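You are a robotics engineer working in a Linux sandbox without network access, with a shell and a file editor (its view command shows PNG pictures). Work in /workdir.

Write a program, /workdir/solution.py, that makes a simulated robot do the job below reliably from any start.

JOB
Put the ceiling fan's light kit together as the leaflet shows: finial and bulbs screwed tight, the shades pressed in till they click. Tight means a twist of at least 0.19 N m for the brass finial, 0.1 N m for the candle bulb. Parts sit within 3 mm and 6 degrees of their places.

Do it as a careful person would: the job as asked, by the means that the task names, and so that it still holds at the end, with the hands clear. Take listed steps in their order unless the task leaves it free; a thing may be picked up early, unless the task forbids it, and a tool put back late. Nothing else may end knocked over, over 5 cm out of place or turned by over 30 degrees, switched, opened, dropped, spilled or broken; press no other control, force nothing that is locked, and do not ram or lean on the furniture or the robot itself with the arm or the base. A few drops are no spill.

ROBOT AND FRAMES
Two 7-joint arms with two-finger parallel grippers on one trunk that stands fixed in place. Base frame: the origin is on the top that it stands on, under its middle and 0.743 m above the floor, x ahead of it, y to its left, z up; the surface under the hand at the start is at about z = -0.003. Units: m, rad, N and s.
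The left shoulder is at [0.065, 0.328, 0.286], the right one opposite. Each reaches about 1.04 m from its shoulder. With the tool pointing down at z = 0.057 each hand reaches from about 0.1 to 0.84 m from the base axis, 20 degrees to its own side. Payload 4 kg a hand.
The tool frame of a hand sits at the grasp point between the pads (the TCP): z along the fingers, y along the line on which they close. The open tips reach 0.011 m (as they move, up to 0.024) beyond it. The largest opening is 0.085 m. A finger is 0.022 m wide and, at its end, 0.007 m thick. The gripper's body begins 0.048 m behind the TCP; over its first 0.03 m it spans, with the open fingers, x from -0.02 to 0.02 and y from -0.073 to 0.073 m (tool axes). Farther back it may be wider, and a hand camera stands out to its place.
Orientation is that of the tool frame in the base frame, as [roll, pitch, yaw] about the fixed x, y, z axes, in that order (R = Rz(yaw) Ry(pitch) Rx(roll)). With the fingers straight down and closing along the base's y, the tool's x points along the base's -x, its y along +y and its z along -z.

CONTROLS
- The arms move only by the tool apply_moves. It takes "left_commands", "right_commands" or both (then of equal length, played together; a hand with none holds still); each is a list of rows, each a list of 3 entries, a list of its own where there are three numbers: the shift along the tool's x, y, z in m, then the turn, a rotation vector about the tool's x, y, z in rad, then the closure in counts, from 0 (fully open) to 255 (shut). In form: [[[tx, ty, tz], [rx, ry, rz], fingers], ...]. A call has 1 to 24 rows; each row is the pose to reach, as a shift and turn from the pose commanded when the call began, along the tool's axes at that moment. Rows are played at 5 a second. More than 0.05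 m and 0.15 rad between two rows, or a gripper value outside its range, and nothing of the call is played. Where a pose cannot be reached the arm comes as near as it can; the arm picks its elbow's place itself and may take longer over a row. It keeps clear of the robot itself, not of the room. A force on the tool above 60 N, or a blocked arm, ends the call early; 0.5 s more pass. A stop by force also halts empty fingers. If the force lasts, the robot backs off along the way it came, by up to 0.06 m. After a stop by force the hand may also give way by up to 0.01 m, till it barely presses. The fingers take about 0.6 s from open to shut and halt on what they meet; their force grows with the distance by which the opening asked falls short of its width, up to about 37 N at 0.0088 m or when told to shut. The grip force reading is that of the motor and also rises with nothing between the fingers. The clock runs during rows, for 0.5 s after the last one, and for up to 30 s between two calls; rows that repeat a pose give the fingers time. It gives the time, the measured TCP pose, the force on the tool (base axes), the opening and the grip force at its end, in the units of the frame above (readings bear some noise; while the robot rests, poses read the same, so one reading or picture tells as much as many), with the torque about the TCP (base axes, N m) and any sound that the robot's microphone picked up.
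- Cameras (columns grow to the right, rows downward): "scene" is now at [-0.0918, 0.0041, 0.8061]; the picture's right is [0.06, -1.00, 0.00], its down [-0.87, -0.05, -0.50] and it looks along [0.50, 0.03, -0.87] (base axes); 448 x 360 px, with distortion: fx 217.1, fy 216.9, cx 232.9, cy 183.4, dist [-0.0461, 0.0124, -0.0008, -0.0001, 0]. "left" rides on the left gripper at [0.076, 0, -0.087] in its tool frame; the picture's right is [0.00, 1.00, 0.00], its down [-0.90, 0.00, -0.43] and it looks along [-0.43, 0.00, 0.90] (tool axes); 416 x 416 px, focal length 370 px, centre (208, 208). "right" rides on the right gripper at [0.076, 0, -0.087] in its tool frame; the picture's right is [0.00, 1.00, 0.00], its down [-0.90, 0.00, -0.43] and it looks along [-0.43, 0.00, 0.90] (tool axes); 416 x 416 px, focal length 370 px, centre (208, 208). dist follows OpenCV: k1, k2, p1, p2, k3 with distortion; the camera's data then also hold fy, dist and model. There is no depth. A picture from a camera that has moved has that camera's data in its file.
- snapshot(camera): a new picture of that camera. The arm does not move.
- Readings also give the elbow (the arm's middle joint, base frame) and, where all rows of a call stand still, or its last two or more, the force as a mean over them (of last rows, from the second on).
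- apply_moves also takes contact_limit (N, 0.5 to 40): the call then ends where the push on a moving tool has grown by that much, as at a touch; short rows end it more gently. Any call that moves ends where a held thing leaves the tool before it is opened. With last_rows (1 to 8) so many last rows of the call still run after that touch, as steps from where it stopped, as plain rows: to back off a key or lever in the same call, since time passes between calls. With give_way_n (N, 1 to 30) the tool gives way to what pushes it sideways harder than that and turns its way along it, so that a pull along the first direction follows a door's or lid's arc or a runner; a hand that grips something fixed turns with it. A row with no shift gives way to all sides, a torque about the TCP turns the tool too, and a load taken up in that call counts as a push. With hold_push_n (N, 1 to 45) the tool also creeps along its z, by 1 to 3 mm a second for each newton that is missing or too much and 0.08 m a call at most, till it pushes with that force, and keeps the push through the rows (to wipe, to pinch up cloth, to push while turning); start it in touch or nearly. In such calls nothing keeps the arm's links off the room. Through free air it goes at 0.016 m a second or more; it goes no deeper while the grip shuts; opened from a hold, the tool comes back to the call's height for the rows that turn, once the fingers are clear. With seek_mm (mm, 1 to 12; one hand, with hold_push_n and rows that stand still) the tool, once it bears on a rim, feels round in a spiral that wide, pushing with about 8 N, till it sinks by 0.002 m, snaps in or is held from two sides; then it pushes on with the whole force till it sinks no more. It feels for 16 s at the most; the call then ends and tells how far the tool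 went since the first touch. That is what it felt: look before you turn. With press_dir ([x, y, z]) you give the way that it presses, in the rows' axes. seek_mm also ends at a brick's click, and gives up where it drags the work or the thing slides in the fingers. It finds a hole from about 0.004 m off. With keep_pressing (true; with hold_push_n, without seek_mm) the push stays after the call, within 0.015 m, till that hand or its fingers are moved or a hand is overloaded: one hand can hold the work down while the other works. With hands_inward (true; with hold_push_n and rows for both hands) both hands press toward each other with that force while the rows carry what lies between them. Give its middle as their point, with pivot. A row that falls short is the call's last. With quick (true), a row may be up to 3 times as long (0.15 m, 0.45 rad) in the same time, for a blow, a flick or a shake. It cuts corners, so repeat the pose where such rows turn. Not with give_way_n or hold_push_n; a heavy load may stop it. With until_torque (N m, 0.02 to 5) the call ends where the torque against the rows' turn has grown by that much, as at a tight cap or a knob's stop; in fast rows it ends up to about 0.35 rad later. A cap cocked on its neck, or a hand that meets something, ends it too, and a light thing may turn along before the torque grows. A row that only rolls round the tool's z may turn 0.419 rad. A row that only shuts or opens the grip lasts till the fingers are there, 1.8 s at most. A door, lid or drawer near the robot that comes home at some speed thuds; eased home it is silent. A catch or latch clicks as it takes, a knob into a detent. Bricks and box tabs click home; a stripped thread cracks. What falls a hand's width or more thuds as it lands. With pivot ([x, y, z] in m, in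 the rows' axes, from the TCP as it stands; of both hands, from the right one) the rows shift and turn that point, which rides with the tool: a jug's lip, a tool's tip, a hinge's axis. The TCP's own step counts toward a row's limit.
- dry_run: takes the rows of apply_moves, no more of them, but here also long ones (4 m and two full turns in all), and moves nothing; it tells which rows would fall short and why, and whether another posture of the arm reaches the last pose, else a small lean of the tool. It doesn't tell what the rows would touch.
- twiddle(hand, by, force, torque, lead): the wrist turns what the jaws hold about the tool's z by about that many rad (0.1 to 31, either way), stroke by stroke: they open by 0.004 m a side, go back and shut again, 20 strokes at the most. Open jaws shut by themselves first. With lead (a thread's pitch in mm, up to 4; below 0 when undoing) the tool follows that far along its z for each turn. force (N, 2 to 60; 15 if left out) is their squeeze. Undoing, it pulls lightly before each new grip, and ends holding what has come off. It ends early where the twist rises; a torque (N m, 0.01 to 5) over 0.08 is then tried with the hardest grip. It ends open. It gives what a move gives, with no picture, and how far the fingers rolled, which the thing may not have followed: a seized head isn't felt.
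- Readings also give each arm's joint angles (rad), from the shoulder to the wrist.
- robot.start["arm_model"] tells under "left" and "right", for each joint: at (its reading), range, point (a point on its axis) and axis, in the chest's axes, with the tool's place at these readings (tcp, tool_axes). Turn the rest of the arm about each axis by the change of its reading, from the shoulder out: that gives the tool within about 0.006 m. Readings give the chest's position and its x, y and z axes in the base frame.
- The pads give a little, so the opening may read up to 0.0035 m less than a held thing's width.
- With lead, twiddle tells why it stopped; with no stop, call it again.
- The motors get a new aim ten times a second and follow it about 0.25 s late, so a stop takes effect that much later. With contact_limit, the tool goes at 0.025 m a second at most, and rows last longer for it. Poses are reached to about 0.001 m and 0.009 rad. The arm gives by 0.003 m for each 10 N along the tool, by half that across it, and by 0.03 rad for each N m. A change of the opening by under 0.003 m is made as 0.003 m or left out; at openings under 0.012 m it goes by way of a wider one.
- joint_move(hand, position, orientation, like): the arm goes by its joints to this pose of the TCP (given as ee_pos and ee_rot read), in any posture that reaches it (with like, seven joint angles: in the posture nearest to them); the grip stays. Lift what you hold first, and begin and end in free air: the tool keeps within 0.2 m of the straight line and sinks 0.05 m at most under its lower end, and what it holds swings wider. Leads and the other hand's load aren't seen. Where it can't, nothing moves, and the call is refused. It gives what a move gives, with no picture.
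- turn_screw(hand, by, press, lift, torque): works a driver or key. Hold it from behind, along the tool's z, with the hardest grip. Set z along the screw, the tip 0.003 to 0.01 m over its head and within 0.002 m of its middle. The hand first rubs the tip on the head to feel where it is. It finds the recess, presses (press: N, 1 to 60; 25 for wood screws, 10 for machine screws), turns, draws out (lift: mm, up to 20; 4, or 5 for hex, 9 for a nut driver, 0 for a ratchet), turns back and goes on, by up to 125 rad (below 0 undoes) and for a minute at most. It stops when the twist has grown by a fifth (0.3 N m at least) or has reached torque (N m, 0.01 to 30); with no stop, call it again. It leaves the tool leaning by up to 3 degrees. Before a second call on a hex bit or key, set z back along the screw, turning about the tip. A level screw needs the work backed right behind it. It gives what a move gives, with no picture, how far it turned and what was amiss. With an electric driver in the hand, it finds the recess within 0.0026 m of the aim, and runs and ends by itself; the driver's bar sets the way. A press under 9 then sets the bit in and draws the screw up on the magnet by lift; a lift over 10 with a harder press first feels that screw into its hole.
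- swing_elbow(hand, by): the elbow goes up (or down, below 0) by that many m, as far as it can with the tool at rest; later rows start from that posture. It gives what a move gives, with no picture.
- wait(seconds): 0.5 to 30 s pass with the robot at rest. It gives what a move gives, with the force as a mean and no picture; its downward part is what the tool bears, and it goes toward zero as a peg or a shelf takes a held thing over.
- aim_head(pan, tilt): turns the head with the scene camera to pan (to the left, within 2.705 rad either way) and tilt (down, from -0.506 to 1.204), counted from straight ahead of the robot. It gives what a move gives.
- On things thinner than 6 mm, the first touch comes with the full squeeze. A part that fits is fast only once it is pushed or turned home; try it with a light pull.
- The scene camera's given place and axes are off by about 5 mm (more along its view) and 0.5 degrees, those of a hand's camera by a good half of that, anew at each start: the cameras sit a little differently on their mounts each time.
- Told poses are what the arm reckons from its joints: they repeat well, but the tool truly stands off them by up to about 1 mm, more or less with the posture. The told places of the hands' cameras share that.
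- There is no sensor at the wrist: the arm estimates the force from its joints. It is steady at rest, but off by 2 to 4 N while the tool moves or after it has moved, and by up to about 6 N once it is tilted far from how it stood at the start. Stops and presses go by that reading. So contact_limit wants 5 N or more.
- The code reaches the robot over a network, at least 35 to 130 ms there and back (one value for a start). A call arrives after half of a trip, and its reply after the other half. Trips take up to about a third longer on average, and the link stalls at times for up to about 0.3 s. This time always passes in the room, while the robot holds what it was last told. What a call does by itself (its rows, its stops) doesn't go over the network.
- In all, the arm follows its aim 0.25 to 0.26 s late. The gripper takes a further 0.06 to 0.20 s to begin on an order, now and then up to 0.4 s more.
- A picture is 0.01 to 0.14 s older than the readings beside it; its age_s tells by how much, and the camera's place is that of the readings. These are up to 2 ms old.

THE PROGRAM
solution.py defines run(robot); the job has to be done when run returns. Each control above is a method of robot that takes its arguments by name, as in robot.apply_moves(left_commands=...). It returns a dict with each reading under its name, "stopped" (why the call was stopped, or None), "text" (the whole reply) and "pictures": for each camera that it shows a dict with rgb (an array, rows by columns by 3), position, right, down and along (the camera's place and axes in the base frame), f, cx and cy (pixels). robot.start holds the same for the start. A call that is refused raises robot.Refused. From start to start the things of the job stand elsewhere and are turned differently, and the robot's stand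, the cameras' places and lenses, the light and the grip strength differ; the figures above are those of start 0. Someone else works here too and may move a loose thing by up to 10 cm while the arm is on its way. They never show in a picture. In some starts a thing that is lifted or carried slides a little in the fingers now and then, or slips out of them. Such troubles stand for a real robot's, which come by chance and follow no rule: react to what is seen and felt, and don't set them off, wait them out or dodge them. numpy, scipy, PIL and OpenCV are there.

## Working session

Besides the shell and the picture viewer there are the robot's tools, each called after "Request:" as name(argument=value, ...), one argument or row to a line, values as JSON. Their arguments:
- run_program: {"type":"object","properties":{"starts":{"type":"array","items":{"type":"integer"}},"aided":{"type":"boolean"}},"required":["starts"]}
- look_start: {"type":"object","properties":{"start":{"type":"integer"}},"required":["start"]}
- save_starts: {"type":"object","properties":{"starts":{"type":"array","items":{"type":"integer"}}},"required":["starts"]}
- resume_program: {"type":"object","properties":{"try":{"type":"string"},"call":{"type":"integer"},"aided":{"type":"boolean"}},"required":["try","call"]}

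Start 0 reads:
t: 0.0
left_ee_pos: [0.4056, 0.3618, 0.3285]
left_ee_rot: [3.142, 0.001, -3.142]
left_ft_force: [-0.1, 0.1, 0.0]
left_moment: [-0.02, -0.02, 0.01]
left_gripper_width: 0.0852
left_grasp_force: 0.1
left_joint angles: [1.916, -0.588, 1.375, 1.717, 0.576, 1.555, 2.553]
left_elbow: [0.147, 0.541, 0.639]
right_ee_pos: [0.3714, -0.0592, 0.3115]
right_ee_rot: [3.141, 0.0, -3.141]
right_ft_force: [-0.1, 0.0, 0.0]
right_moment: [-0.02, 0.0, -0.01]
right_gripper_width: 0.0852
right_grasp_force: 0.0
right_joint angles: [0.56, 0.265, -0.201, 1.539, 0.054, 1.34, 2.375]
right_elbow: [0.155, -0.2771, 0.6922]
chest position: [0.0001, 0.0, 0.2858]
chest axes: [[1.0, -0.0002, 0.0], [0.0002, 1.0, 0.0], [0.0, 0.0, 1.0]]
head pan, tilt: [0.059, 1.051]
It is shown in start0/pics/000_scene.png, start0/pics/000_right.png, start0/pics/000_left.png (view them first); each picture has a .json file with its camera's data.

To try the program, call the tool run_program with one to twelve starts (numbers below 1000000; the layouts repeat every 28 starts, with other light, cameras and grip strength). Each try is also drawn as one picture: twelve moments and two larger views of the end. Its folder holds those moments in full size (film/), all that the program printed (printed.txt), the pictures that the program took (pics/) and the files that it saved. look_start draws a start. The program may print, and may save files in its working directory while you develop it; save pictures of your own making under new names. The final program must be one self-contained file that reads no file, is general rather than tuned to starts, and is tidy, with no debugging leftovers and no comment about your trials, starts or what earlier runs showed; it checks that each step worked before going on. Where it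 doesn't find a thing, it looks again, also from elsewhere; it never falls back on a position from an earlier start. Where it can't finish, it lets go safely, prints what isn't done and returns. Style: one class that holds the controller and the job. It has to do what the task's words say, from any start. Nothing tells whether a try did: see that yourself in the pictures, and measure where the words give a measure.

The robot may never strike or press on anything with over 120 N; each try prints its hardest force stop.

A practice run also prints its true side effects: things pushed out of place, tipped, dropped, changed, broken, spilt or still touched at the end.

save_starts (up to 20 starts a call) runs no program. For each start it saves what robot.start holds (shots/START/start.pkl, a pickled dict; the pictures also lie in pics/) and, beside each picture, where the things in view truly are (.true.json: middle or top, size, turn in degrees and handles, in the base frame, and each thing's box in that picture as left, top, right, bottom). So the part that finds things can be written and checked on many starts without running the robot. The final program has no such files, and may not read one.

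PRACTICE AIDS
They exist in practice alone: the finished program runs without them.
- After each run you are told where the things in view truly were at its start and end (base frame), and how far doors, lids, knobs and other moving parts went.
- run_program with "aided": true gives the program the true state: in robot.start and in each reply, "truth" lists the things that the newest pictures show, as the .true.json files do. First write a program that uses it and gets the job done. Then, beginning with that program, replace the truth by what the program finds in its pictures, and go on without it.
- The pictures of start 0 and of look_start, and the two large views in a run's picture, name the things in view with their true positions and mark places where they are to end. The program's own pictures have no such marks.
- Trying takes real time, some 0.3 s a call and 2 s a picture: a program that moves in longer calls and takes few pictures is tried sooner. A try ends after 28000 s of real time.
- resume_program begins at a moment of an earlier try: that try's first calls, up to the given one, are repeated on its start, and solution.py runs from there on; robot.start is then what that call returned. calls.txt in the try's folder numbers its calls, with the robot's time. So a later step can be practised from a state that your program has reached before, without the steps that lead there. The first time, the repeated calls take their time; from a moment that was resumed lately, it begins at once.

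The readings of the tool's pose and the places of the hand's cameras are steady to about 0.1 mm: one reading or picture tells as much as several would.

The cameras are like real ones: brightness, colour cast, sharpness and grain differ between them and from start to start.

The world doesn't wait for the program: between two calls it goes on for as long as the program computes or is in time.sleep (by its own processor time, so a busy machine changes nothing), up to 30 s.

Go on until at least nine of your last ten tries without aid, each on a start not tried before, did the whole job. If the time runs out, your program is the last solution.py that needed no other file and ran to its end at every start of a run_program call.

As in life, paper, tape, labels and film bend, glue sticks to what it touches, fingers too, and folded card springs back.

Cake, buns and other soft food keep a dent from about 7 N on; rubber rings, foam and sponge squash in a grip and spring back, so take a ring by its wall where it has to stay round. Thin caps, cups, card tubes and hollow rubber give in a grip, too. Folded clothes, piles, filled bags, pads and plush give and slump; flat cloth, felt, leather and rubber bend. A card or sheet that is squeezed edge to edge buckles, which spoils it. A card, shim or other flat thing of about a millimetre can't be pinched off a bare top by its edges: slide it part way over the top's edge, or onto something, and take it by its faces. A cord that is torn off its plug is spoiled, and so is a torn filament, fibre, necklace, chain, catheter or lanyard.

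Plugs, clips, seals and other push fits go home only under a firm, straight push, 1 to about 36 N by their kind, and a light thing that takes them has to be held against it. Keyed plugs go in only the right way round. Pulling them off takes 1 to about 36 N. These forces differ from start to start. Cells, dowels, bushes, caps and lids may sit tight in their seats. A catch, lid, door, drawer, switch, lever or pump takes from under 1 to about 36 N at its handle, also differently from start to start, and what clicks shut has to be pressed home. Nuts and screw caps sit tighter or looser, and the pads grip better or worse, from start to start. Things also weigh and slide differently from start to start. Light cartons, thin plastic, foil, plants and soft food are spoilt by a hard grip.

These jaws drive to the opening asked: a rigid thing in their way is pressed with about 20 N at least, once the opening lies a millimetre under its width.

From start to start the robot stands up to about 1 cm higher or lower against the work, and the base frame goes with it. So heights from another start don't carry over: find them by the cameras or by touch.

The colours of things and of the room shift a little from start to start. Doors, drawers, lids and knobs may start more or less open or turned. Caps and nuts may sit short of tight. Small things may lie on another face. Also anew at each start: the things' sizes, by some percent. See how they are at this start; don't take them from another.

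```bash
cd /workdir; ls -laR . | head -50; cat start0/pics/*.json; nproc; python3 -c "import cv2, scipy, numpy; print(cv2.__version__, scipy.__version__, numpy.__version__)"
```

```text
.:
total 16
drwxr-xr-x  4 agent agent 4096 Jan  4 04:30 .
drwxr-xr-x 22 root  root  4096 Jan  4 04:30 ..
drwxr-xr-x  2 agent agent 4096 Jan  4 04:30 pics
drwxr-xr-x  3 agent agent 4096 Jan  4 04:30 start0

./pics:
total 8
drwxr-xr-x 2 agent agent 4096 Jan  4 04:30 .
drwxr-xr-x 4 agent agent 4096 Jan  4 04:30 ..

./start0:
total 12
drwxr-xr-x 3 agent agent 4096 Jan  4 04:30 .
drwxr-xr-x 4 agent agent 4096 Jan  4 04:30 ..
drwxr-xr-x 2 agent agent 4096 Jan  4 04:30 pics

./start0/pics:
total 760
drwxr-xr-x 2 agent agent   4096 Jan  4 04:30 .
drwxr-xr-x 3 agent agent   4096 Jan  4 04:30 ..
-rw-r--r-- 1 agent agent    196 Jan  1  1970 000_left.json
-rw-r--r-- 1 agent agent 209874 Jan  1  1970 000_left.png
-rw-r--r-- 1 agent agent    194 Jan  1  1970 000_right.json
-rw-r--r-- 1 agent agent 263818 Jan  1  1970 000_right.png
-rw-r--r-- 1 agent agent    279 Jan  1  1970 000_scene.json
-rw-r--r-- 1 agent agent 276742 Jan  1  1970 000_scene.png
{"position": [0.3288, 0.3622, 0.4156], "right": [0.002, 1.0, -0.0004], "down": [0.9026, -0.0015, 0.4306], "along": [0.4306, -0.0011, -0.9026], "f": 370.5, "cx": 208.0, "cy": 208.0, "age_s": 0.047}{"position": [0.2948, -0.0586, 0.3978], "right": [0.0007, 1.0, -0.0003], "down": [0.9028, -0.0005, 0.43], "along": [0.43, -0.0006, -0.9028], "f": 370.5, "cx": 208.0, "cy": 208.0, "age_s": 0.036}{"position": [-0.0918, 0.0041, 0.8061], "right": [0.0594, -0.9982, 0.0], "down": [-0.8658, -0.0515, -0.4977], "along": [0.4968, 0.0296, -0.8674], "f": 217.1, "cx": 232.9, "cy": 183.4, "fy": 216.9, "dist": [-0.0461, 0.0124, -0.0008, -0.0001, 0], "model": "radial", "age_s": 0.029}2
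4.12.0 1.16.1 2.3.5
```

View /workdir/start0/pics/000_scene.png

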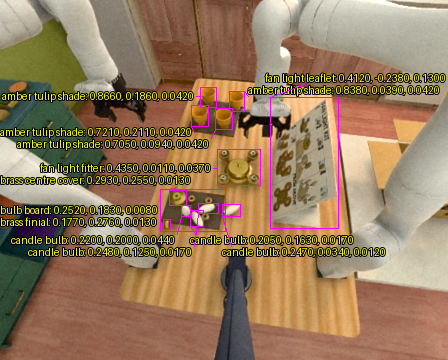

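View /workdir/start0/pics/000_right.png

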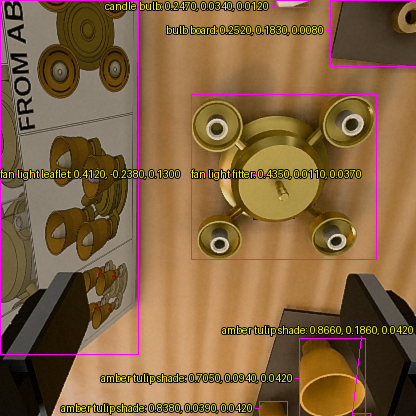

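View /workdir/start0/pics/000_left.png

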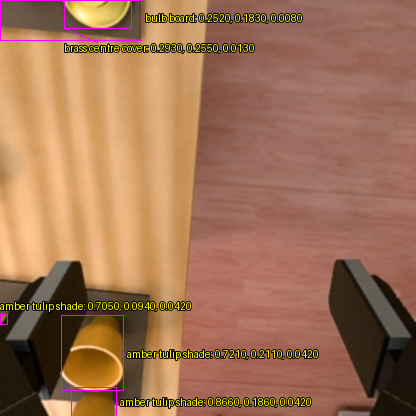

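Request:
save_starts(
  starts=[0,1,2,3,4,5,6,7,8,9,10,11,12,13],
)

```text
shots/0: start.pkl, pics/000_scene.true.json, pics/000_right.true.json, pics/000_left.true.json
shots/1: start.pkl, pics/000_scene.true.json, pics/000_right.true.json, pics/000_left.true.json
shots/2: start.pkl, pics/000_scene.true.json, pics/000_right.true.json, pics/000_left.true.json
shots/3: start.pkl, pics/000_scene.true.json, pics/000_right.true.json, pics/000_left.true.json
shots/4: start.pkl, pics/000_scene.true.json, pics/000_right.true.json, pics/000_left.true.json
shots/5: start.pkl, pics/000_scene.true.json, pics/000_right.true.json, pics/000_left.true.json
shots/6: start.pkl, pics/000_scene.true.json, pics/000_right.true.json, pics/000_left.true.json
shots/7: start.pkl, pics/000_scene.true.json, pics/000_right.true.json, pics/000_left.true.json
shots/8: start.pkl, pics/000_scene.true.json, pics/000_right.true.json, pics/000_left.true.json
shots/9: start.pkl, pics/000_scene.true.json, pics/000_right.true.json, pics/000_left.true.json
shots/10: start.pkl, pics/000_scene.true.json, pics/000_right.true.json, pics/000_left.true.json
start 11: the simulator could not run this start; take another
shots/12: start.pkl, pics/000_scene.true.json, pics/000_right.true.json, pics/000_left.true.json
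shots/13: start.pkl, pics/000_scene.true.json, pics/000_right.true.json, pics/000_left.true.json
```

Request:
look_start(
  start=1,
)

```text
t: 0.0
left_ee_pos: [0.4699, 0.5478, 0.2625]
left_ee_rot: [-3.141, -0.002, -3.14]
left_ft_force: [-0.1, -0.1, 0.0]
left_moment: [0.01, -0.01, 0.0]
left_gripper_width: 0.0851
left_grasp_force: 0.0
left_joint angles: [-0.133, 0.433, 0.539, 1.503, -0.227, 1.271, -2.445]
left_elbow: [0.237, 0.36, 0.6669]
right_ee_pos: [0.3761, 0.0051, 0.363]
right_ee_rot: [-3.141, 0.0, -3.14]
right_ft_force: [0.0, 0.0, 0.0]
right_moment: [0.0, 0.0, 0.0]
right_gripper_width: 0.0851
right_grasp_force: 0.0
right_joint angles: [0.82, 0.354, 0.016, 1.243, -0.005, 1.545, 2.335]
right_elbow: [0.1642, -0.2272, 0.6799]
chest position: [-0.0, 0.0001, 0.2859]
chest axes: [[1.0, 0.0003, 0.0], [-0.0003, 1.0, 0.0], [0.0, 0.0, 1.0]]
head pan, tilt: [0.223, 1.009]
pictures: runs/002_start1/pics/000_scene.png, runs/002_start1/pics/000_right.png, runs/002_start1/pics/000_left.png
```

```bash
cd /workdir; cat shots/0/pics/000_scene.true.json; echo; cat shots/0/pics/000_right.true.json; ls shots/0/pics; python3 -c "
import pickle
d=pickle.load(open('shots/0/start.pkl','rb'))
for k,v in d.items():
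    if k=='pictures':
        for c,p in v.items(): print(c,{a:(b if a!='rgb' else b.shape) for a,b in p.items()})
    else: print(k,repr(v))
"
```

```text
{"time_s": 0.0, "things": [{"name": "fan light fitter", "centre": [0.435, 0.011, 0.037], "size": [0.174, 0.174, 0.079], "yaw": 92.0, "tilt": 0, "foot_top_z": [-0.003, 0.076], "box": [217, 149, 260, 185]}, {"name": "brass centre cover", "centre": [0.293, 0.255, 0.013], "size": [0.068, 0.066, 0.021], "yaw": 175.0, "tilt": 0, "foot_top_z": [0.003, 0.024], "box": [169, 190, 186, 205]}, {"name": "brass finial", "centre": [0.177, 0.276, 0.013], "size": [0.024, 0.024, 0.033], "yaw": -175.0, "tilt": 75, "foot_top_z": [-0.003, 0.03], "box": [163, 219, 170, 229]}, {"name": "candle bulb", "centre": [0.205, 0.163, 0.017], "size": [0.03, 0.03, 0.081], "yaw": 116.0, "tilt": 87, "foot_top_z": [-0.002, 0.037], "box": [190, 210, 203, 226]}, {"name": "candle bulb", "centre": [0.247, 0.034, 0.012], "size": [0.03, 0.03, 0.081], "yaw": -147.0, "tilt": 87, "foot_top_z": [-0.008, 0.032], "box": [222, 204, 240, 216]}, {"name": "candle bulb", "centre": [0.22, 0.2, 0.044], "size": [0.03, 0.03, 0.081], "yaw": 175.0, "tilt": 0, "foot_top_z": [0.004, 0.085], "box": [181, 205, 190, 216]}, {"name": "candle bulb", "centre": [0.248, 0.125, 0.017], "size": [0.03, 0.03, 0.081], "yaw": -142.0, "tilt": 87, "foot_top_z": [-0.002, 0.037], "box": [198, 203, 218, 213]}, {"name": "amber tulip shade", "centre": [0.866, 0.186, 0.042], "size": [0.081, 0.081, 0.079], "yaw": 103.0, "tilt": 0, "foot_top_z": [0.003, 0.082], "box": [200, 87, 216, 107]}, {"name": "amber tulip shade", "centre": [0.721, 0.211, 0.042], "size": [0.081, 0.081, 0.079], "yaw": 172.0, "tilt": 0, "foot_top_z": [0.003, 0.082], "box": [191, 105, 208, 126]}, {"name": "amber tulip shade", "centre":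 [0.838, 0.039, 0.042], "size": [0.081, 0.081, 0.079], "yaw": 129.0, "tilt": 0, "foot_top_z": [0.003, 0.082], "box": [229, 91, 244, 111]}, {"name": "amber tulip shade", "centre": [0.705, 0.094, 0.042], "size": [0.081, 0.081, 0.079], "yaw": 172.0, "tilt": 0, "foot_top_z": [0.003, 0.082], "box": [215, 108, 232, 129]}, {"name": "fan light leaflet", "centre": [0.412, -0.238, 0.13], "size": [0.42, 0.193, 0.265], "yaw": 175.0, "tilt": 0, "foot_top_z": [-0.003, 0.263], "box": [270, 97, 338, 228]}, {"name": "bulb board", "centre": [0.252, 0.183, 0.008], "size": [0.151, 0.235, 0.021], "yaw": 175.0, "tilt": 0, "foot_top_z": [-0.003, 0.018], "box": [160, 189, 225, 231]}]}
{"time_s": 0.0, "things": [{"name": "fan light fitter", "centre": [0.435, 0.011, 0.037], "size": [0.174, 0.174, 0.079], "yaw": 92.0, "tilt": 0, "foot_top_z": [-0.003, 0.076], "box": [191, 94, 376, 259]}, {"name": "brass centre cover", "centre": [0.293, 0.255, 0.013], "size": [0.068, 0.066, 0.021], "yaw": 175.0, "tilt": 0, "foot_top_z": [0.003, 0.024]}, {"name": "brass finial", "centre": [0.177, 0.276, 0.013], "size": [0.024, 0.024, 0.033], "yaw": -175.0, "tilt": 75, "foot_top_z": [-0.003, 0.03]}, {"name": "candle bulb", "centre": [0.205, 0.163, 0.017], "size": [0.03, 0.03, 0.081], "yaw": 116.0, "tilt": 87, "foot_top_z": [-0.002, 0.037]}, {"name": "candle bulb", "centre": [0.247, 0.034, 0.012], "size": [0.03, 0.03, 0.081], "yaw": -147.0, "tilt": 87, "foot_top_z": [-0.008, 0.032], "box": [275, 0, 309, 7]}, {"name": "candle bulb", "centre": [0.22, 0.2, 0.044], "size": [0.03, 0.03, 0.081], "yaw": 175.0, "tilt": 0, "foot_top_z": [0.004, 0.085]}, {"name": "candle bulb", "centre": [0.248, 0.125, 0.017], "size": [0.03, 0.03, 0.081], "yaw": -142.0, "tilt": 87, "foot_top_z": [-0.002, 0.037]}, {"name": "amber tulip shade", "centre":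 [0.866, 0.186, 0.042], "size": [0.081, 0.081, 0.079], "yaw": 103.0, "tilt": 0, "foot_top_z": [0.003, 0.082], "box": [352, 413, 370, 416]}, {"name": "amber tulip shade", "centre": [0.721, 0.211, 0.042], "size": [0.081, 0.081, 0.079], "yaw": 172.0, "tilt": 0, "foot_top_z": [0.003, 0.082]}, {"name": "amber tulip shade", "centre": [0.838, 0.039, 0.042], "size": [0.081, 0.081, 0.079], "yaw": 129.0, "tilt": 0, "foot_top_z": [0.003, 0.082], "box": [259, 401, 287, 416]}, {"name": "amber tulip shade", "centre": [0.705, 0.094, 0.042], "size": [0.081, 0.081, 0.079], "yaw": 172.0, "tilt": 0, "foot_top_z": [0.003, 0.082], "box": [299, 338, 365, 416]}, {"name": "fan light leaflet", "centre": [0.412, -0.238, 0.13], "size": [0.42, 0.193, 0.265], "yaw": 175.0, "tilt": 0, "foot_top_z": [-0.003, 0.263], "box": [0, 0, 138, 354]}, {"name": "bulb board", "centre": [0.252, 0.183, 0.008], "size": [0.151, 0.235, 0.021], "yaw": 175.0, "tilt": 0, "foot_top_z": [-0.003, 0.018], "box": [330, 0, 416, 66]}]}000_left.json
000_left.png
000_left.true.json
000_right.json
000_right.png
000_right.true.json
000_scene.json
000_scene.png
000_scene.true.json
stopped None
text 't: 0.0\nleft_ee_pos: [0.4056, 0.3618, 0.3285]\nleft_ee_rot: [3.142, 0.001, -3.142]\nleft_ft_force: [-0.1, 0.1, 0.0]\nleft_moment: [-0.02, -0.02, 0.01]\nleft_gripper_width: 0.0852\nleft_grasp_force: 0.1\nleft_joint angles: [1.916, -0.588, 1.375, 1.717, 0.576, 1.555, 2.553]\nleft_elbow: [0.147, 0.541, 0.639]\nright_ee_pos: [0.3714, -0.0592, 0.3115]\nright_ee_rot: [3.141, 0.0, -3.141]\nright_ft_force: [-0.1, 0.0, 0.0]\nright_moment: [-0.02, 0.0, -0.01]\nright_gripper_width: 0.0852\nright_grasp_force: 0.0\nright_joint angles: [0.56, 0.265, -0.201, 1.539, 0.054, 1.34, 2.375]\nright_elbow: [0.155, -0.2771, 0.6922]\nchest position: [0.0001, 0.0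, 0.2858]\nchest axes: [[1.0, -0.0002, 0.0], [0.0002, 1.0, 0.0], [0.0, 0.0, 1.0]]\nhead pan, tilt: [0.059, 1.051]'
t 0.0
left_ee_pos [0.4056, 0.3618, 0.3285]
left_ee_rot [3.142, 0.001, -3.142]
left_ft_force [-0.1, 0.1, 0.0]
left_moment [-0.02, -0.02, 0.01]
left_gripper_width 0.0852
left_grasp_force 0.1
left_joint angles [1.916, -0.588, 1.375, 1.717, 0.576, 1.555, 2.553]
left_elbow [0.147, 0.541, 0.639]
right_ee_pos [0.3714, -0.0592, 0.3115]
right_ee_rot [3.141, 0.0, -3.141]
right_ft_force [-0.1, 0.0, 0.0]
right_moment [-0.02, 0.0, -0.01]
right_gripper_width 0.0852
right_grasp_force 0.0
right_joint angles [0.56, 0.265, -0.201, 1.539, 0.054, 1.34, 2.375]
right_elbow [0.155, -0.2771, 0.6922]
chest position [0.0001, 0.0, 0.2858]
chest axes [[1.0, -0.0002, 0.0], [0.0002, 1.0, 0.0], [0.0, 0.0, 1.0]]
head pan, tilt [0.059, 1.051]
scene {'position': array([-0.0918,  0.0041,  0.8061]), 'right': array([ 0.0594, -0.9982,  0.    ]), 'down': array([-0.8658, -0.0515, -0.4977]), 'along': array([ 0.4968,  0.0296, -0.8674]), 'f': 217.1, 'cx': 232.9, 'cy': 183.4, 'fy': 216.9, 'dist': array([-0.0461,  0.0124, -0.0008, -0.0001,  0.    ]), 'model': 'radial', 'age_s': 0.029, 'rgb': (360, 448, 3)}
right {'position': array([ 0.2948, -0.0586,  0.3978]), 'right': array([ 7.e-04,  1.e+00, -3.e-04]), 'down': array([ 9.028e-01, -5.000e-04,  4.300e-01]), 'along': array([ 4.300e-01, -6.000e-04, -9.028e-01]), 'f': 370.5, 'cx': 208.0, 'cy': 208.0, 'age_s': 0.036, 'rgb': (416, 416, 3)}
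left {'position': array([0.3288, 0.3622, 0.4156]), 'right': array([ 2.e-03,  1.e+00, -4.e-04]), 'down': array([ 0.9026, -0.0015,  0.4306]), 'along': array([ 0.4306, -0.0011, -0.9026]), 'f': 370.5, 'cx': 208.0, 'cy': 208.0, 'age_s': 0.047, 'rgb': (416, 416, 3)}
arm_model {'left': {'at': [1.91585, -0.58783, 1.37514, 1.71828, 0.57631, 1.55456, 2.55324], 'range': [[-3.05433, 3.05433], [-2.19911, 2.19911], [-3.05433, 3.05433], [0.03491, 2.53073], [-3.05433, 3.05433], [-2.04204, 2.04204], [-3.05433, 3.05433]], 'point': [[0.06, 0.33, -0.1283], [0.0651, 0.3282, 0.0], [0.1105, 0.4358, 0.1751], [0.147, 0.5411, 0.3536], [0.3174, 0.4209, 0.3539], [0.4054, 0.3619, 0.3522], [0.4055, 0.3618, 0.1848]], 'axis': [[0.0, 0.0, -1.0], [0.9411, -0.3382, 0.0], [0.1876, 0.5218, 0.8322], [0.4591, 0.7024, -0.5439], [0.8314, -0.5555, -0.0156], [0.5556, 0.8315, 0.0012], [0.0012, 0.0006, -1.0]], 'slides': [False, False, False, False, False, False, False], 'tcp': [0.4057, 0.3619, 0.0427], 'tool_axes': [[-1.0, 0.0007, -0.0012], [0.0007, 1.0, 0.0006], [0.0012, 0.0006, -1.0]]}, 'right': {'at': [0.56095, 0.26564, -0.20019, 1.53973, 0.05376, 1.34076, 2.37504], 'range': [[-3.05433, 3.05433], [-2.19911, 2.19911], [-3.05433, 3.05433], [0.03491, 2.53073], [-3.05433, 3.05433], [-2.04204, 2.04204], [-3.05433, 3.05433]], 'point': [[0.06, -0.33, -0.1283], [0.0629, -0.3346, 0.0], [0.113, -0.3106, 0.203], [0.1554, -0.2765, 0.4064], [0.2973, -0.1311, 0.3593], [0.3715, -0.0594, 0.3353], [0.3715, -0.0592, 0.1678]], 'axis': [[0.0, 0.0, 1.0], [-0.532, 0.8468, 0.0], [-0.2223, -0.1397, -0.9649], [-0.6839, 0.7278, 0.0522], [-0.7015, -0.6755, 0.2272], [-0.6936, 0.7203, 0.0], [-0.0006, -0.0005, 1.0]], 'slides': [False, False, False, False, False, False, False], 'tcp': [0.3715, -0.0591, 0.0258], 'tool_axes': [[-1.0, 0.0, -0.0006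], [0.0, 1.0, 0.0005], [0.0006, 0.0005, -1.0]]}}
```

View /workdir/runs/002_start1/pics/000_scene.png

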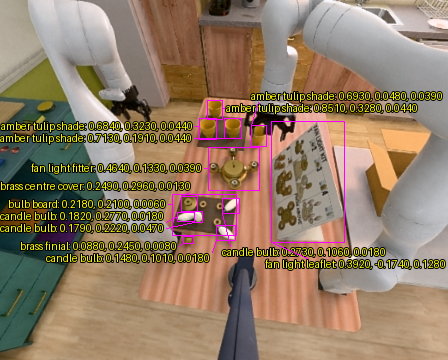

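```bash
cd /workdir; mkdir -p tmp; cat > tmp/mont.py <<'E'
import cv2,sys,numpy as np
def mont(ims,cols):
    h=max(i.shape[0] for i in ims);w=max(i.shape[1] for i in ims)
    rows=(len(ims)+cols-1)//cols
    M=np.zeros((rows*h,cols*w,3),np.uint8)
    for k,i in enumerate(ims):
        M[k//cols*h:k//cols*h+i.shape[0],k%cols*w:k%cols*w+i.shape[1]]=i
    return M
if __name__=='__main__':
    out,cols,sc=sys.argv[1],int(sys.argv[2]),float(sys.argv[3])
    ims=[]
    for f in sys.argv[4:]:
        i=cv2.imread(f); i=cv2.resize(i,None,fx=sc,fy=sc,interpolation=cv2.INTER_CUBIC)
        cv2.putText(i,f.replace('/pics','')[-28:],(2,12),0,0.45,(0,255,255),1); ims.append(i)
    cv2.imwrite(out,mont(ims,cols))
E
python3 - <<'E'
import cv2,sys
sys.path.insert(0,'tmp')
from mont import mont
ims=[]
for s in [0,1,2,3,4,5,6,7,8,9,10,12]:
    i=cv2.imread(f'shots/{s}/pics/000_scene.png')[60:280,110:370]
    i=cv2.resize(i,None,fx=2,fy=2,interpolation=cv2.INTER_CUBIC);cv2.putText(i,str(s),(5,20),0,0.8,(0,255,255),2);ims.append(i)
cv2.imwrite('tmp/m.png',mont(ims,4))
E
python3 - <<'E'
import json
for s in [0,1,2,3,4,5,6,7,8,9,10,12,13]:
    print('--',s)
    for t in json.load(open(f'/workdir/shots/{s}/pics/000_scene.true.json'))['things']:
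        print('  ',t['name'][-10:],t['centre'],t['size'],t['yaw'],t['tilt'],t['foot_top_z'], {k:v for k,v in t.items() if k not in('name','centre','size','yaw','tilt','foot_top_z','box')} or '')
E
```

```text
-- 0
   ght fitter [0.435, 0.011, 0.037] [0.174, 0.174, 0.079] 92.0 0 [-0.003, 0.076] 
   ntre cover [0.293, 0.255, 0.013] [0.068, 0.066, 0.021] 175.0 0 [0.003, 0.024] 
   ass finial [0.177, 0.276, 0.013] [0.024, 0.024, 0.033] -175.0 75 [-0.003, 0.03] 
   andle bulb [0.205, 0.163, 0.017] [0.03, 0.03, 0.081] 116.0 87 [-0.002, 0.037] 
   andle bulb [0.247, 0.034, 0.012] [0.03, 0.03, 0.081] -147.0 87 [-0.008, 0.032] 
   andle bulb [0.22, 0.2, 0.044] [0.03, 0.03, 0.081] 175.0 0 [0.004, 0.085] 
   andle bulb [0.248, 0.125, 0.017] [0.03, 0.03, 0.081] -142.0 87 [-0.002, 0.037] 
   ulip shade [0.866, 0.186, 0.042] [0.081, 0.081, 0.079] 103.0 0 [0.003, 0.082] 
   ulip shade [0.721, 0.211, 0.042] [0.081, 0.081, 0.079] 172.0 0 [0.003, 0.082] 
   ulip shade [0.838, 0.039, 0.042] [0.081, 0.081, 0.079] 129.0 0 [0.003, 0.082] 
   ulip shade [0.705, 0.094, 0.042] [0.081, 0.081, 0.079] 172.0 0 [0.003, 0.082] 
   ht leaflet [0.412, -0.238, 0.13] [0.42, 0.193, 0.265] 175.0 0 [-0.003, 0.263] 
   bulb board [0.252, 0.183, 0.008] [0.151, 0.235, 0.021] 175.0 0 [-0.003, 0.018] 
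-- 1
   ght fitter [0.464, 0.133, 0.039] [0.192, 0.192, 0.087] -30.0 0 [-0.005, 0.082] 
   ntre cover [0.249, 0.296, 0.013] [0.075, 0.073, 0.023] -175.0 0 [0.001, 0.024] 
   ass finial [0.088, 0.245, 0.008] [0.027, 0.027, 0.036] -172.0 90 [-0.008, 0.024] 
   andle bulb [0.182, 0.277, 0.018] [0.033, 0.033, 0.089] -64.0 87 [-0.001, 0.036] 
   andle bulb [0.273, 0.106, 0.018] [0.033, 0.033, 0.089] 144.0 87 [-0.001, 0.036] 
   andle bulb [0.179, 0.222, 0.047] [0.033, 0.033, 0.089] -175.0 0 [0.002, 0.092] 
   andle bulb [0.148, 0.101, 0.018] [0.033, 0.033, 0.089] 64.0 87 [-0.001, 0.036] 
   ulip shade [0.851, 0.328, 0.044] [0.089, 0.089, 0.087] 145.0 0 [0.001, 0.088] 
   ulip shade [0.684, 0.323, 0.044] [0.089, 0.089, 0.087] -70.0 0 [0.001, 0.088] 
   ulip shade [0.693, 0.048, 0.039] [0.089, 0.089, 0.087] -27.0 0 [-0.005, 0.082] 
   ulip shade [0.713, 0.191, 0.044] [0.089, 0.089, 0.087] 98.0 0 [0.001, 0.088] 
   ht leaflet [0.392, -0.174, 0.128] [0.42, 0.193, 0.265] -170.0 0 [-0.005, 0.26] 
   bulb board [0.218, 0.21, 0.006] [0.166, 0.26, 0.023] -175.0 0 [-0.005, 0.018] 
-- 2
   ght fitter [0.506, 0.117, 0.041] [0.19, 0.19, 0.086] -163.0 0 [-0.002, 0.084] 
   ntre cover [0.297, 0.327, 0.015] [0.074, 0.072, 0.023] -177.0 0 [0.004, 0.027] 
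   ass finial [0.17, 0.324, 0.016] [0.027, 0.027, 0.036] 137.0 74 [-0.007, 0.038] 
   andle bulb [0.282, 0.226, 0.02] [0.033, 0.033, 0.088] 114.0 87 [-0.005, 0.046] 
   andle bulb [0.313, 0.121, 0.02] [0.033, 0.033, 0.088] 9.0 87 [-0.001, 0.042] 
   andle bulb [0.235, 0.314, 0.02] [0.033, 0.033, 0.088] -48.0 87 [-0.005, 0.046] 
   andle bulb [0.189, 0.158, 0.02] [0.033, 0.033, 0.088] 167.0 87 [-0.005, 0.046] 
   ulip shade [0.852, 0.353, 0.047] [0.088, 0.088, 0.086] 173.0 0 [0.004, 0.09] 
   ulip shade [0.718, 0.301, 0.047] [0.088, 0.088, 0.086] -175.0 0 [0.004, 0.09] 
   ulip shade [0.86, 0.181, 0.047] [0.088, 0.088, 0.086] -175.0 0 [0.004, 0.09] 
   ulip shade [0.739, 0.125, 0.047] [0.088, 0.088, 0.086] -174.0 0 [0.004, 0.09] 
   ht leaflet [0.62, -0.144, 0.131] [0.42, 0.193, 0.265] -179.0 0 [-0.002, 0.263] 
   bulb board [0.265, 0.243, 0.009] [0.164, 0.256, 0.023] -177.0 0 [-0.002, 0.021] 
-- 3
   ght fitter [0.467, 0.048, 0.039] [0.182, 0.182, 0.083] -155.0 0 [-0.002, 0.081] 
   ntre cover [0.282, 0.291, 0.015] [0.071, 0.069, 0.022] 180.0 0 [0.004, 0.026] 
   ass finial [0.199, 0.291, 0.021] [0.026, 0.026, 0.035] 180.0 0 [0.004, 0.038] 
   andle bulb [0.281, 0.226, 0.047] [0.032, 0.032, 0.085] 180.0 0 [0.005, 0.09] 
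   andle bulb [0.143, 0.091, 0.014] [0.032, 0.032, 0.085] 99.0 92 [-0.007, 0.034] 
   andle bulb [0.079, 0.186, 0.014] [0.032, 0.032, 0.085] -51.0 87 [-0.004, 0.031] 
   andle bulb [0.229, 0.117, 0.019] [0.032, 0.032, 0.085] 60.0 87 [-0.005, 0.043] 
   ulip shade [0.894, 0.22, 0.045] [0.085, 0.085, 0.083] -124.0 0 [0.004, 0.087] 
   ulip shade [0.753, 0.205, 0.045] [0.085, 0.085, 0.083] 103.0 0 [0.004, 0.087] 
   ulip shade [0.814, 0.054, 0.045] [0.085, 0.085, 0.083] 166.0 0 [0.004, 0.087] 
   ulip shade [0.69, 0.069, 0.045] [0.085, 0.085, 0.083] -141.0 0 [0.004, 0.087] 
   ht leaflet [0.542, -0.239, 0.131] [0.42, 0.193, 0.265] 162.0 0 [-0.002, 0.263] 
   bulb board [0.246, 0.212, 0.009] [0.158, 0.246, 0.022] 180.0 0 [-0.002, 0.02] 
   hade board [0.766, 0.133, 0.001] [0.264, 0.264, 0.006] 166.0 0 [-0.002, 0.004] 
-- 4
   ght fitter [0.424, 0.008, 0.038] [0.176, 0.176, 0.08] -177.0 0 [-0.002, 0.078] 
   ntre cover [0.277, 0.243, 0.014] [0.069, 0.067, 0.021] 176.0 0 [0.004, 0.025] 
   ass finial [0.171, 0.236, 0.016] [0.025, 0.025, 0.033] -6.0 90 [0.004, 0.029] 
   andle bulb [0.216, 0.151, 0.019] [0.03, 0.03, 0.082] 15.0 87 [0.002, 0.036] 
   andle bulb [0.235, 0.094, 0.019] [0.03, 0.03, 0.082] 89.0 87 [0.002, 0.036] 
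   andle bulb [0.073, 0.238, 0.013] [0.03, 0.03, 0.082] 129.0 87 [-0.01, 0.036] 
   andle bulb [0.161, 0.07, 0.019] [0.03, 0.03, 0.082] 87.0 87 [0.002, 0.036] 
   ulip shade [0.874, 0.203, 0.044] [0.082, 0.082, 0.08] -126.0 0 [0.004, 0.084] 
   ulip shade [0.71, 0.208, 0.044] [0.082, 0.082, 0.08] 131.0 0 [0.004, 0.084] 
   ulip shade [0.807, 0.055, 0.044] [0.082, 0.082, 0.08] 173.0 0 [0.004, 0.084] 
   ulip shade [0.697, -0.077, 0.038] [0.082, 0.082, 0.08] -68.0 0 [-0.002, 0.078] 
   ht leaflet [0.372, -0.243, 0.131] [0.42, 0.193, 0.265] 171.0 0 [-0.002, 0.263] 
   bulb board [0.237, 0.17, 0.009] [0.152, 0.238, 0.021] 176.0 0 [-0.002, 0.019] 
   hade board [0.752, 0.124, 0.001] [0.253, 0.253, 0.006] 173.0 0 [-0.002, 0.004] 
-- 5
   ght fitter [0.465, 0.08, 0.041] [0.185, 0.185, 0.084] -176.0 0 [-0.001, 0.083] 
   ntre cover [0.304, 0.282, 0.016] [0.072, 0.07, 0.022] 174.0 0 [0.005, 0.027] 
   ass finial [0.191, 0.303, 0.018] [0.026, 0.026, 0.035] -85.0 90 [0.003, 0.033] 
   andle bulb [0.301, 0.179, 0.021] [0.032, 0.032, 0.086] 57.0 87 [0.0, 0.042] 
   andle bulb [0.251, 0.084, 0.021] [0.032, 0.032, 0.086] -138.0 87 [-0.003, 0.045] 
   andle bulb [0.166, 0.191, 0.018] [0.032, 0.032, 0.086] -147.0 103 [-0.011, 0.046] 
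   andle bulb [0.172, 0.099, 0.021] [0.032, 0.032, 0.086] 75.0 87 [0.0, 0.042] 
   ulip shade [0.879, 0.247, 0.047] [0.086, 0.086, 0.084] 60.0 0 [0.005, 0.09] 
   ulip shade [0.728, 0.241, 0.047] [0.086, 0.086, 0.084] -48.0 0 [0.005, 0.09] 
   ulip shade [0.847, 0.067, 0.047] [0.086, 0.086, 0.084] -59.0 0 [0.005, 0.09] 
   ulip shade [0.712, 0.102, 0.047] [0.086, 0.086, 0.084] 174.0 0 [0.005, 0.09] 
   ht leaflet [0.407, -0.224, 0.132] [0.42, 0.193, 0.265] -178.0 0 [-0.001, 0.265] 
   bulb board [0.26, 0.206, 0.01] [0.16, 0.25, 0.022] 174.0 0 [-0.001, 0.021] 
-- 6
   ght fitter [0.486, 0.102, 0.034] [0.182, 0.182, 0.083] 85.0 0 [-0.008, 0.075] 
   ntre cover [0.321, 0.3, 0.009] [0.071, 0.069, 0.022] -180.0 0 [-0.002, 0.02] 
   ass finial [0.192, 0.254, 0.006] [0.026, 0.026, 0.034] 136.0 110 [-0.016, 0.029] 
   andle bulb [0.324, 0.203, 0.013] [0.031, 0.031, 0.085] 81.0 87 [-0.007, 0.034] 
   andle bulb [0.277, 0.11, 0.014] [0.031, 0.031, 0.085] -157.0 87 [-0.009, 0.037] 
   andle bulb [0.271, 0.193, 0.014] [0.031, 0.031, 0.085] 56.0 87 [-0.009, 0.036] 
   andle bulb [0.218, 0.102, 0.013] [0.031, 0.031, 0.085] 132.0 87 [-0.007, 0.034] 
   ulip shade [0.923, 0.321, 0.04] [0.085, 0.085, 0.083] -78.0 0 [-0.002, 0.081] 
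   ulip shade [0.731, 0.292, 0.04] [0.085, 0.085, 0.083] 176.0 0 [-0.002, 0.081] 
   ulip shade [0.868, 0.118, 0.04] [0.085, 0.085, 0.083] 169.0 0 [-0.002, 0.081] 
   ulip shade [0.722, 0.162, 0.04] [0.085, 0.085, 0.083] 176.0 0 [-0.002, 0.081] 
   ht leaflet [0.503, -0.171, 0.125] [0.42, 0.193, 0.265] 165.0 0 [-0.008, 0.258] 
   bulb board [0.286, 0.221, 0.003] [0.157, 0.246, 0.022] -180.0 0 [-0.008, 0.014] 
-- 7
   ght fitter [0.528, 0.113, 0.034] [0.189, 0.189, 0.086] -94.0 0 [-0.009, 0.077] 
   ntre cover [0.305, 0.333, 0.008] [0.074, 0.072, 0.022] 178.0 0 [-0.003, 0.02] 
   ass finial [0.188, 0.317, 0.01] [0.027, 0.027, 0.036] -40.0 90 [-0.005, 0.026] 
   andle bulb [0.276, 0.242, 0.013] [0.033, 0.033, 0.088] 129.0 87 [-0.006, 0.032] 
   andle bulb [0.316, 0.152, 0.013] [0.033, 0.033, 0.088] 56.0 87 [-0.012, 0.038] 
   andle bulb [0.199, 0.258, 0.013] [0.033, 0.033, 0.088] 52.0 87 [-0.008, 0.034] 
   andle bulb [0.232, 0.16, 0.013] [0.033, 0.033, 0.088] 118.0 87 [-0.008, 0.034] 
   ulip shade [0.895, 0.397, 0.039] [0.088, 0.088, 0.086] -99.0 0 [-0.003, 0.082] 
   ulip shade [0.762, 0.348, 0.039] [0.088, 0.088, 0.086] 66.0 0 [-0.003, 0.082] 
   ulip shade [0.855, 0.213, 0.039] [0.088, 0.088, 0.086] -177.0 0 [-0.003, 0.082] 
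   ulip shade [0.735, 0.186, 0.039] [0.088, 0.088, 0.086] 10.0 0 [-0.003, 0.082] 
   ht leaflet [0.555, -0.147, 0.124] [0.42, 0.193, 0.265] -171.0 0 [-0.009, 0.256] 
   bulb board [0.265, 0.253, 0.002] [0.164, 0.256, 0.022] 178.0 0 [-0.009, 0.014] 
-- 8
   ght fitter [0.484, 0.023, 0.039] [0.186, 0.186, 0.085] -106.0 0 [-0.004, 0.081] 
   ntre cover [0.289, 0.262, 0.013] [0.072, 0.071, 0.022] 175.0 0 [0.002, 0.025] 
   ass finial [0.205, 0.269, 0.02] [0.026, 0.026, 0.035] 175.0 0 [0.002, 0.038] 
   andle bulb [0.284, 0.197, 0.047] [0.032, 0.032, 0.087] 175.0 0 [0.003, 0.09] 
   andle bulb [0.192, 0.094, 0.018] [0.032, 0.032, 0.087] -52.0 87 [0.0, 0.036] 
   andle bulb [0.171, 0.227, 0.018] [0.032, 0.032, 0.087] 89.0 87 [0.0, 0.036] 
   andle bulb [0.267, 0.062, 0.018] [0.032, 0.032, 0.087] 5.0 87 [0.0, 0.036] 
   ulip shade [0.87, 0.211, 0.045] [0.087, 0.087, 0.085] 82.0 0 [0.003, 0.087] 
   ulip shade [0.698, 0.229, 0.045] [0.087, 0.087, 0.085] -45.0 0 [0.003, 0.087] 
   ulip shade [0.811, 0.088, 0.045] [0.087, 0.087, 0.085] -6.0 0 [0.003, 0.087] 
   ulip shade [0.72, -0.036, 0.039] [0.087, 0.087, 0.085] -97.0 0 [-0.004, 0.081] 
   ht leaflet [0.548, -0.252, 0.129] [0.42, 0.193, 0.265] -174.0 0 [-0.004, 0.262] 
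   bulb board [0.246, 0.185, 0.007] [0.161, 0.252, 0.022] 175.0 0 [-0.004, 0.018] 
-- 9
   ght fitter [0.482, 0.105, 0.033] [0.188, 0.188, 0.085] -110.0 0 [-0.01, 0.076] 
   ntre cover [0.274, 0.312, 0.008] [0.073, 0.071, 0.022] 180.0 0 [-0.003, 0.019] 
   ass finial [0.2, 0.312, 0.009] [0.026, 0.026, 0.036] 35.0 90 [-0.006, 0.025] 
   andle bulb [0.273, 0.246, 0.041] [0.033, 0.033, 0.087] 180.0 0 [-0.002, 0.085] 
   andle bulb [0.229, 0.116, 0.013] [0.033, 0.033, 0.087] 139.0 87 [-0.01, 0.036] 
   andle bulb [0.106, 0.22, 0.007] [0.033, 0.033, 0.087] 65.0 87 [-0.013, 0.026] 
   andle bulb [0.027, 0.146, 0.007] [0.033, 0.033, 0.087] -162.0 87 [-0.015, 0.028] 
   ulip shade [0.883, 0.252, 0.039] [0.087, 0.087, 0.085] -2.0 0 [-0.004, 0.081] 
   ulip shade [0.691, 0.283, 0.039] [0.087, 0.087, 0.085] 179.0 0 [-0.004, 0.081] 
   ulip shade [0.703, 0.035, 0.033] [0.087, 0.087, 0.085] -85.0 0 [-0.01, 0.076] 
   ulip shade [0.765, 0.146, 0.039] [0.087, 0.087, 0.085] -176.0 0 [-0.004, 0.081] 
   ht leaflet [0.464, -0.201, 0.123] [0.42, 0.193, 0.265] -179.0 0 [-0.01, 0.256] 
   bulb board [0.237, 0.231, 0.002] [0.163, 0.254, 0.022] 180.0 0 [-0.01, 0.013] 
-- 10
   ght fitter [0.525, 0.158, 0.043] [0.194, 0.194, 0.088] -171.0 0 [-0.001, 0.087] 
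   ntre cover [0.302, 0.342, 0.017] [0.076, 0.074, 0.023] -174.0 0 [0.005, 0.028] 
   ass finial [0.202, 0.282, 0.019] [0.027, 0.027, 0.037] 47.0 90 [0.002, 0.035] 
   andle bulb [0.308, 0.274, 0.051] [0.034, 0.034, 0.09] -174.0 0 [0.006, 0.097] 
   andle bulb [0.262, 0.078, 0.015] [0.034, 0.034, 0.09] -27.0 87 [-0.009, 0.04] 
   andle bulb [0.195, 0.215, 0.021] [0.034, 0.034, 0.09] -72.0 87 [-0.001, 0.043] 
   andle bulb [0.28, 0.215, 0.021] [0.034, 0.034, 0.09] 155.0 87 [-0.004, 0.047] 
   ulip shade [0.854, 0.39, 0.049] [0.09, 0.09, 0.088] -18.0 0 [0.005, 0.093] 
   ulip shade [0.739, 0.368, 0.049] [0.09, 0.09, 0.088] -180.0 0 [0.005, 0.093] 
   ulip shade [0.881, 0.215, 0.049] [0.09, 0.09, 0.088] -116.0 0 [0.005, 0.093] 
   ulip shade [0.739, 0.247, 0.049] [0.09, 0.09, 0.088] -180.0 0 [0.005, 0.093] 
   ht leaflet [0.619, -0.128, 0.131] [0.42, 0.193, 0.265] -178.0 0 [-0.001, 0.264] 
   bulb board [0.272, 0.254, 0.01] [0.168, 0.263, 0.023] -174.0 0 [-0.001, 0.022] 
-- 12
   ght fitter [0.531, 0.192, 0.038] [0.181, 0.181, 0.082] -55.0 0 [-0.003, 0.079] 
   ntre cover [0.297, 0.357, 0.014] [0.071, 0.069, 0.022] -174.0 0 [0.003, 0.024] 
   ass finial [0.225, 0.339, 0.015] [0.025, 0.025, 0.034] -11.0 90 [0.0, 0.03] 
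   andle bulb [0.318, 0.256, 0.018] [0.031, 0.031, 0.084] 74.0 87 [-0.002, 0.038] 
   andle bulb [0.39, 0.171, 0.012] [0.031, 0.031, 0.084] -6.0 87 [-0.008, 0.033] 
   andle bulb [0.214, 0.252, 0.018] [0.031, 0.031, 0.084] 86.0 87 [-0.006, 0.042] 
   andle bulb [0.2, 0.185, 0.018] [0.031, 0.031, 0.084] 103.0 87 [-0.002, 0.039] 
   ulip shade [0.872, 0.41, 0.045] [0.084, 0.084, 0.082] 66.0 0 [0.003, 0.086] 
   ulip shade [0.725, 0.374, 0.045] [0.084, 0.084, 0.082] -173.0 0 [0.003, 0.086] 
   ulip shade [0.88, 0.25, 0.045] [0.084, 0.084, 0.082] -175.0 0 [0.003, 0.086] 
   ulip shade [0.793, 0.117, 0.031] [0.084, 0.084, 0.082] 20.0 80 [-0.032, 0.095] 
   ht leaflet [0.533, -0.08, 0.13] [0.42, 0.193, 0.265] -169.0 0 [-0.003, 0.262] 
   bulb board [0.27, 0.275, 0.008] [0.157, 0.245, 0.022] -174.0 0 [-0.003, 0.018] 
-- 13
   ght fitter [0.497, -0.001, 0.037] [0.196, 0.196, 0.089] 89.0 0 [-0.007, 0.082] 
   ntre cover [0.277, 0.288, 0.011] [0.076, 0.075, 0.023] 176.0 0 [-0.001, 0.023] 
   ass finial [0.188, 0.294, 0.018] [0.028, 0.028, 0.037] 176.0 0 [-0.001, 0.036] 
   andle bulb [0.272, 0.219, 0.046] [0.034, 0.034, 0.091] 176.0 0 [0.0, 0.092] 
   andle bulb [0.197, 0.113, 0.016] [0.034, 0.034, 0.091] 53.0 87 [-0.005, 0.036] 
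   andle bulb [0.213, 0.188, 0.016] [0.034, 0.034, 0.091] 76.0 87 [-0.007, 0.038] 
   andle bulb [0.149, 0.154, 0.016] [0.034, 0.034, 0.091] -75.0 87 [-0.007, 0.038] 
   ulip shade [0.85, 0.21, 0.043] [0.091, 0.091, 0.089] -19.0 0 [-0.002, 0.088] 
   ulip shade [0.685, 0.233, 0.043] [0.091, 0.091, 0.089] 175.0 0 [-0.002, 0.088] 
   ulip shade [0.807, 0.09, 0.043] [0.091, 0.091, 0.089] 175.0 0 [-0.002, 0.088] 
   ulip shade [0.684, 0.12, 0.043] [0.091, 0.091, 0.089] 91.0 0 [-0.002, 0.088] 
   ht leaflet [0.405, -0.236, 0.125] [0.42, 0.193, 0.265] 170.0 0 [-0.007, 0.258] 
   bulb board [0.233, 0.206, 0.005] [0.17, 0.265, 0.023] 176.0 0 [-0.007, 0.016] 
```

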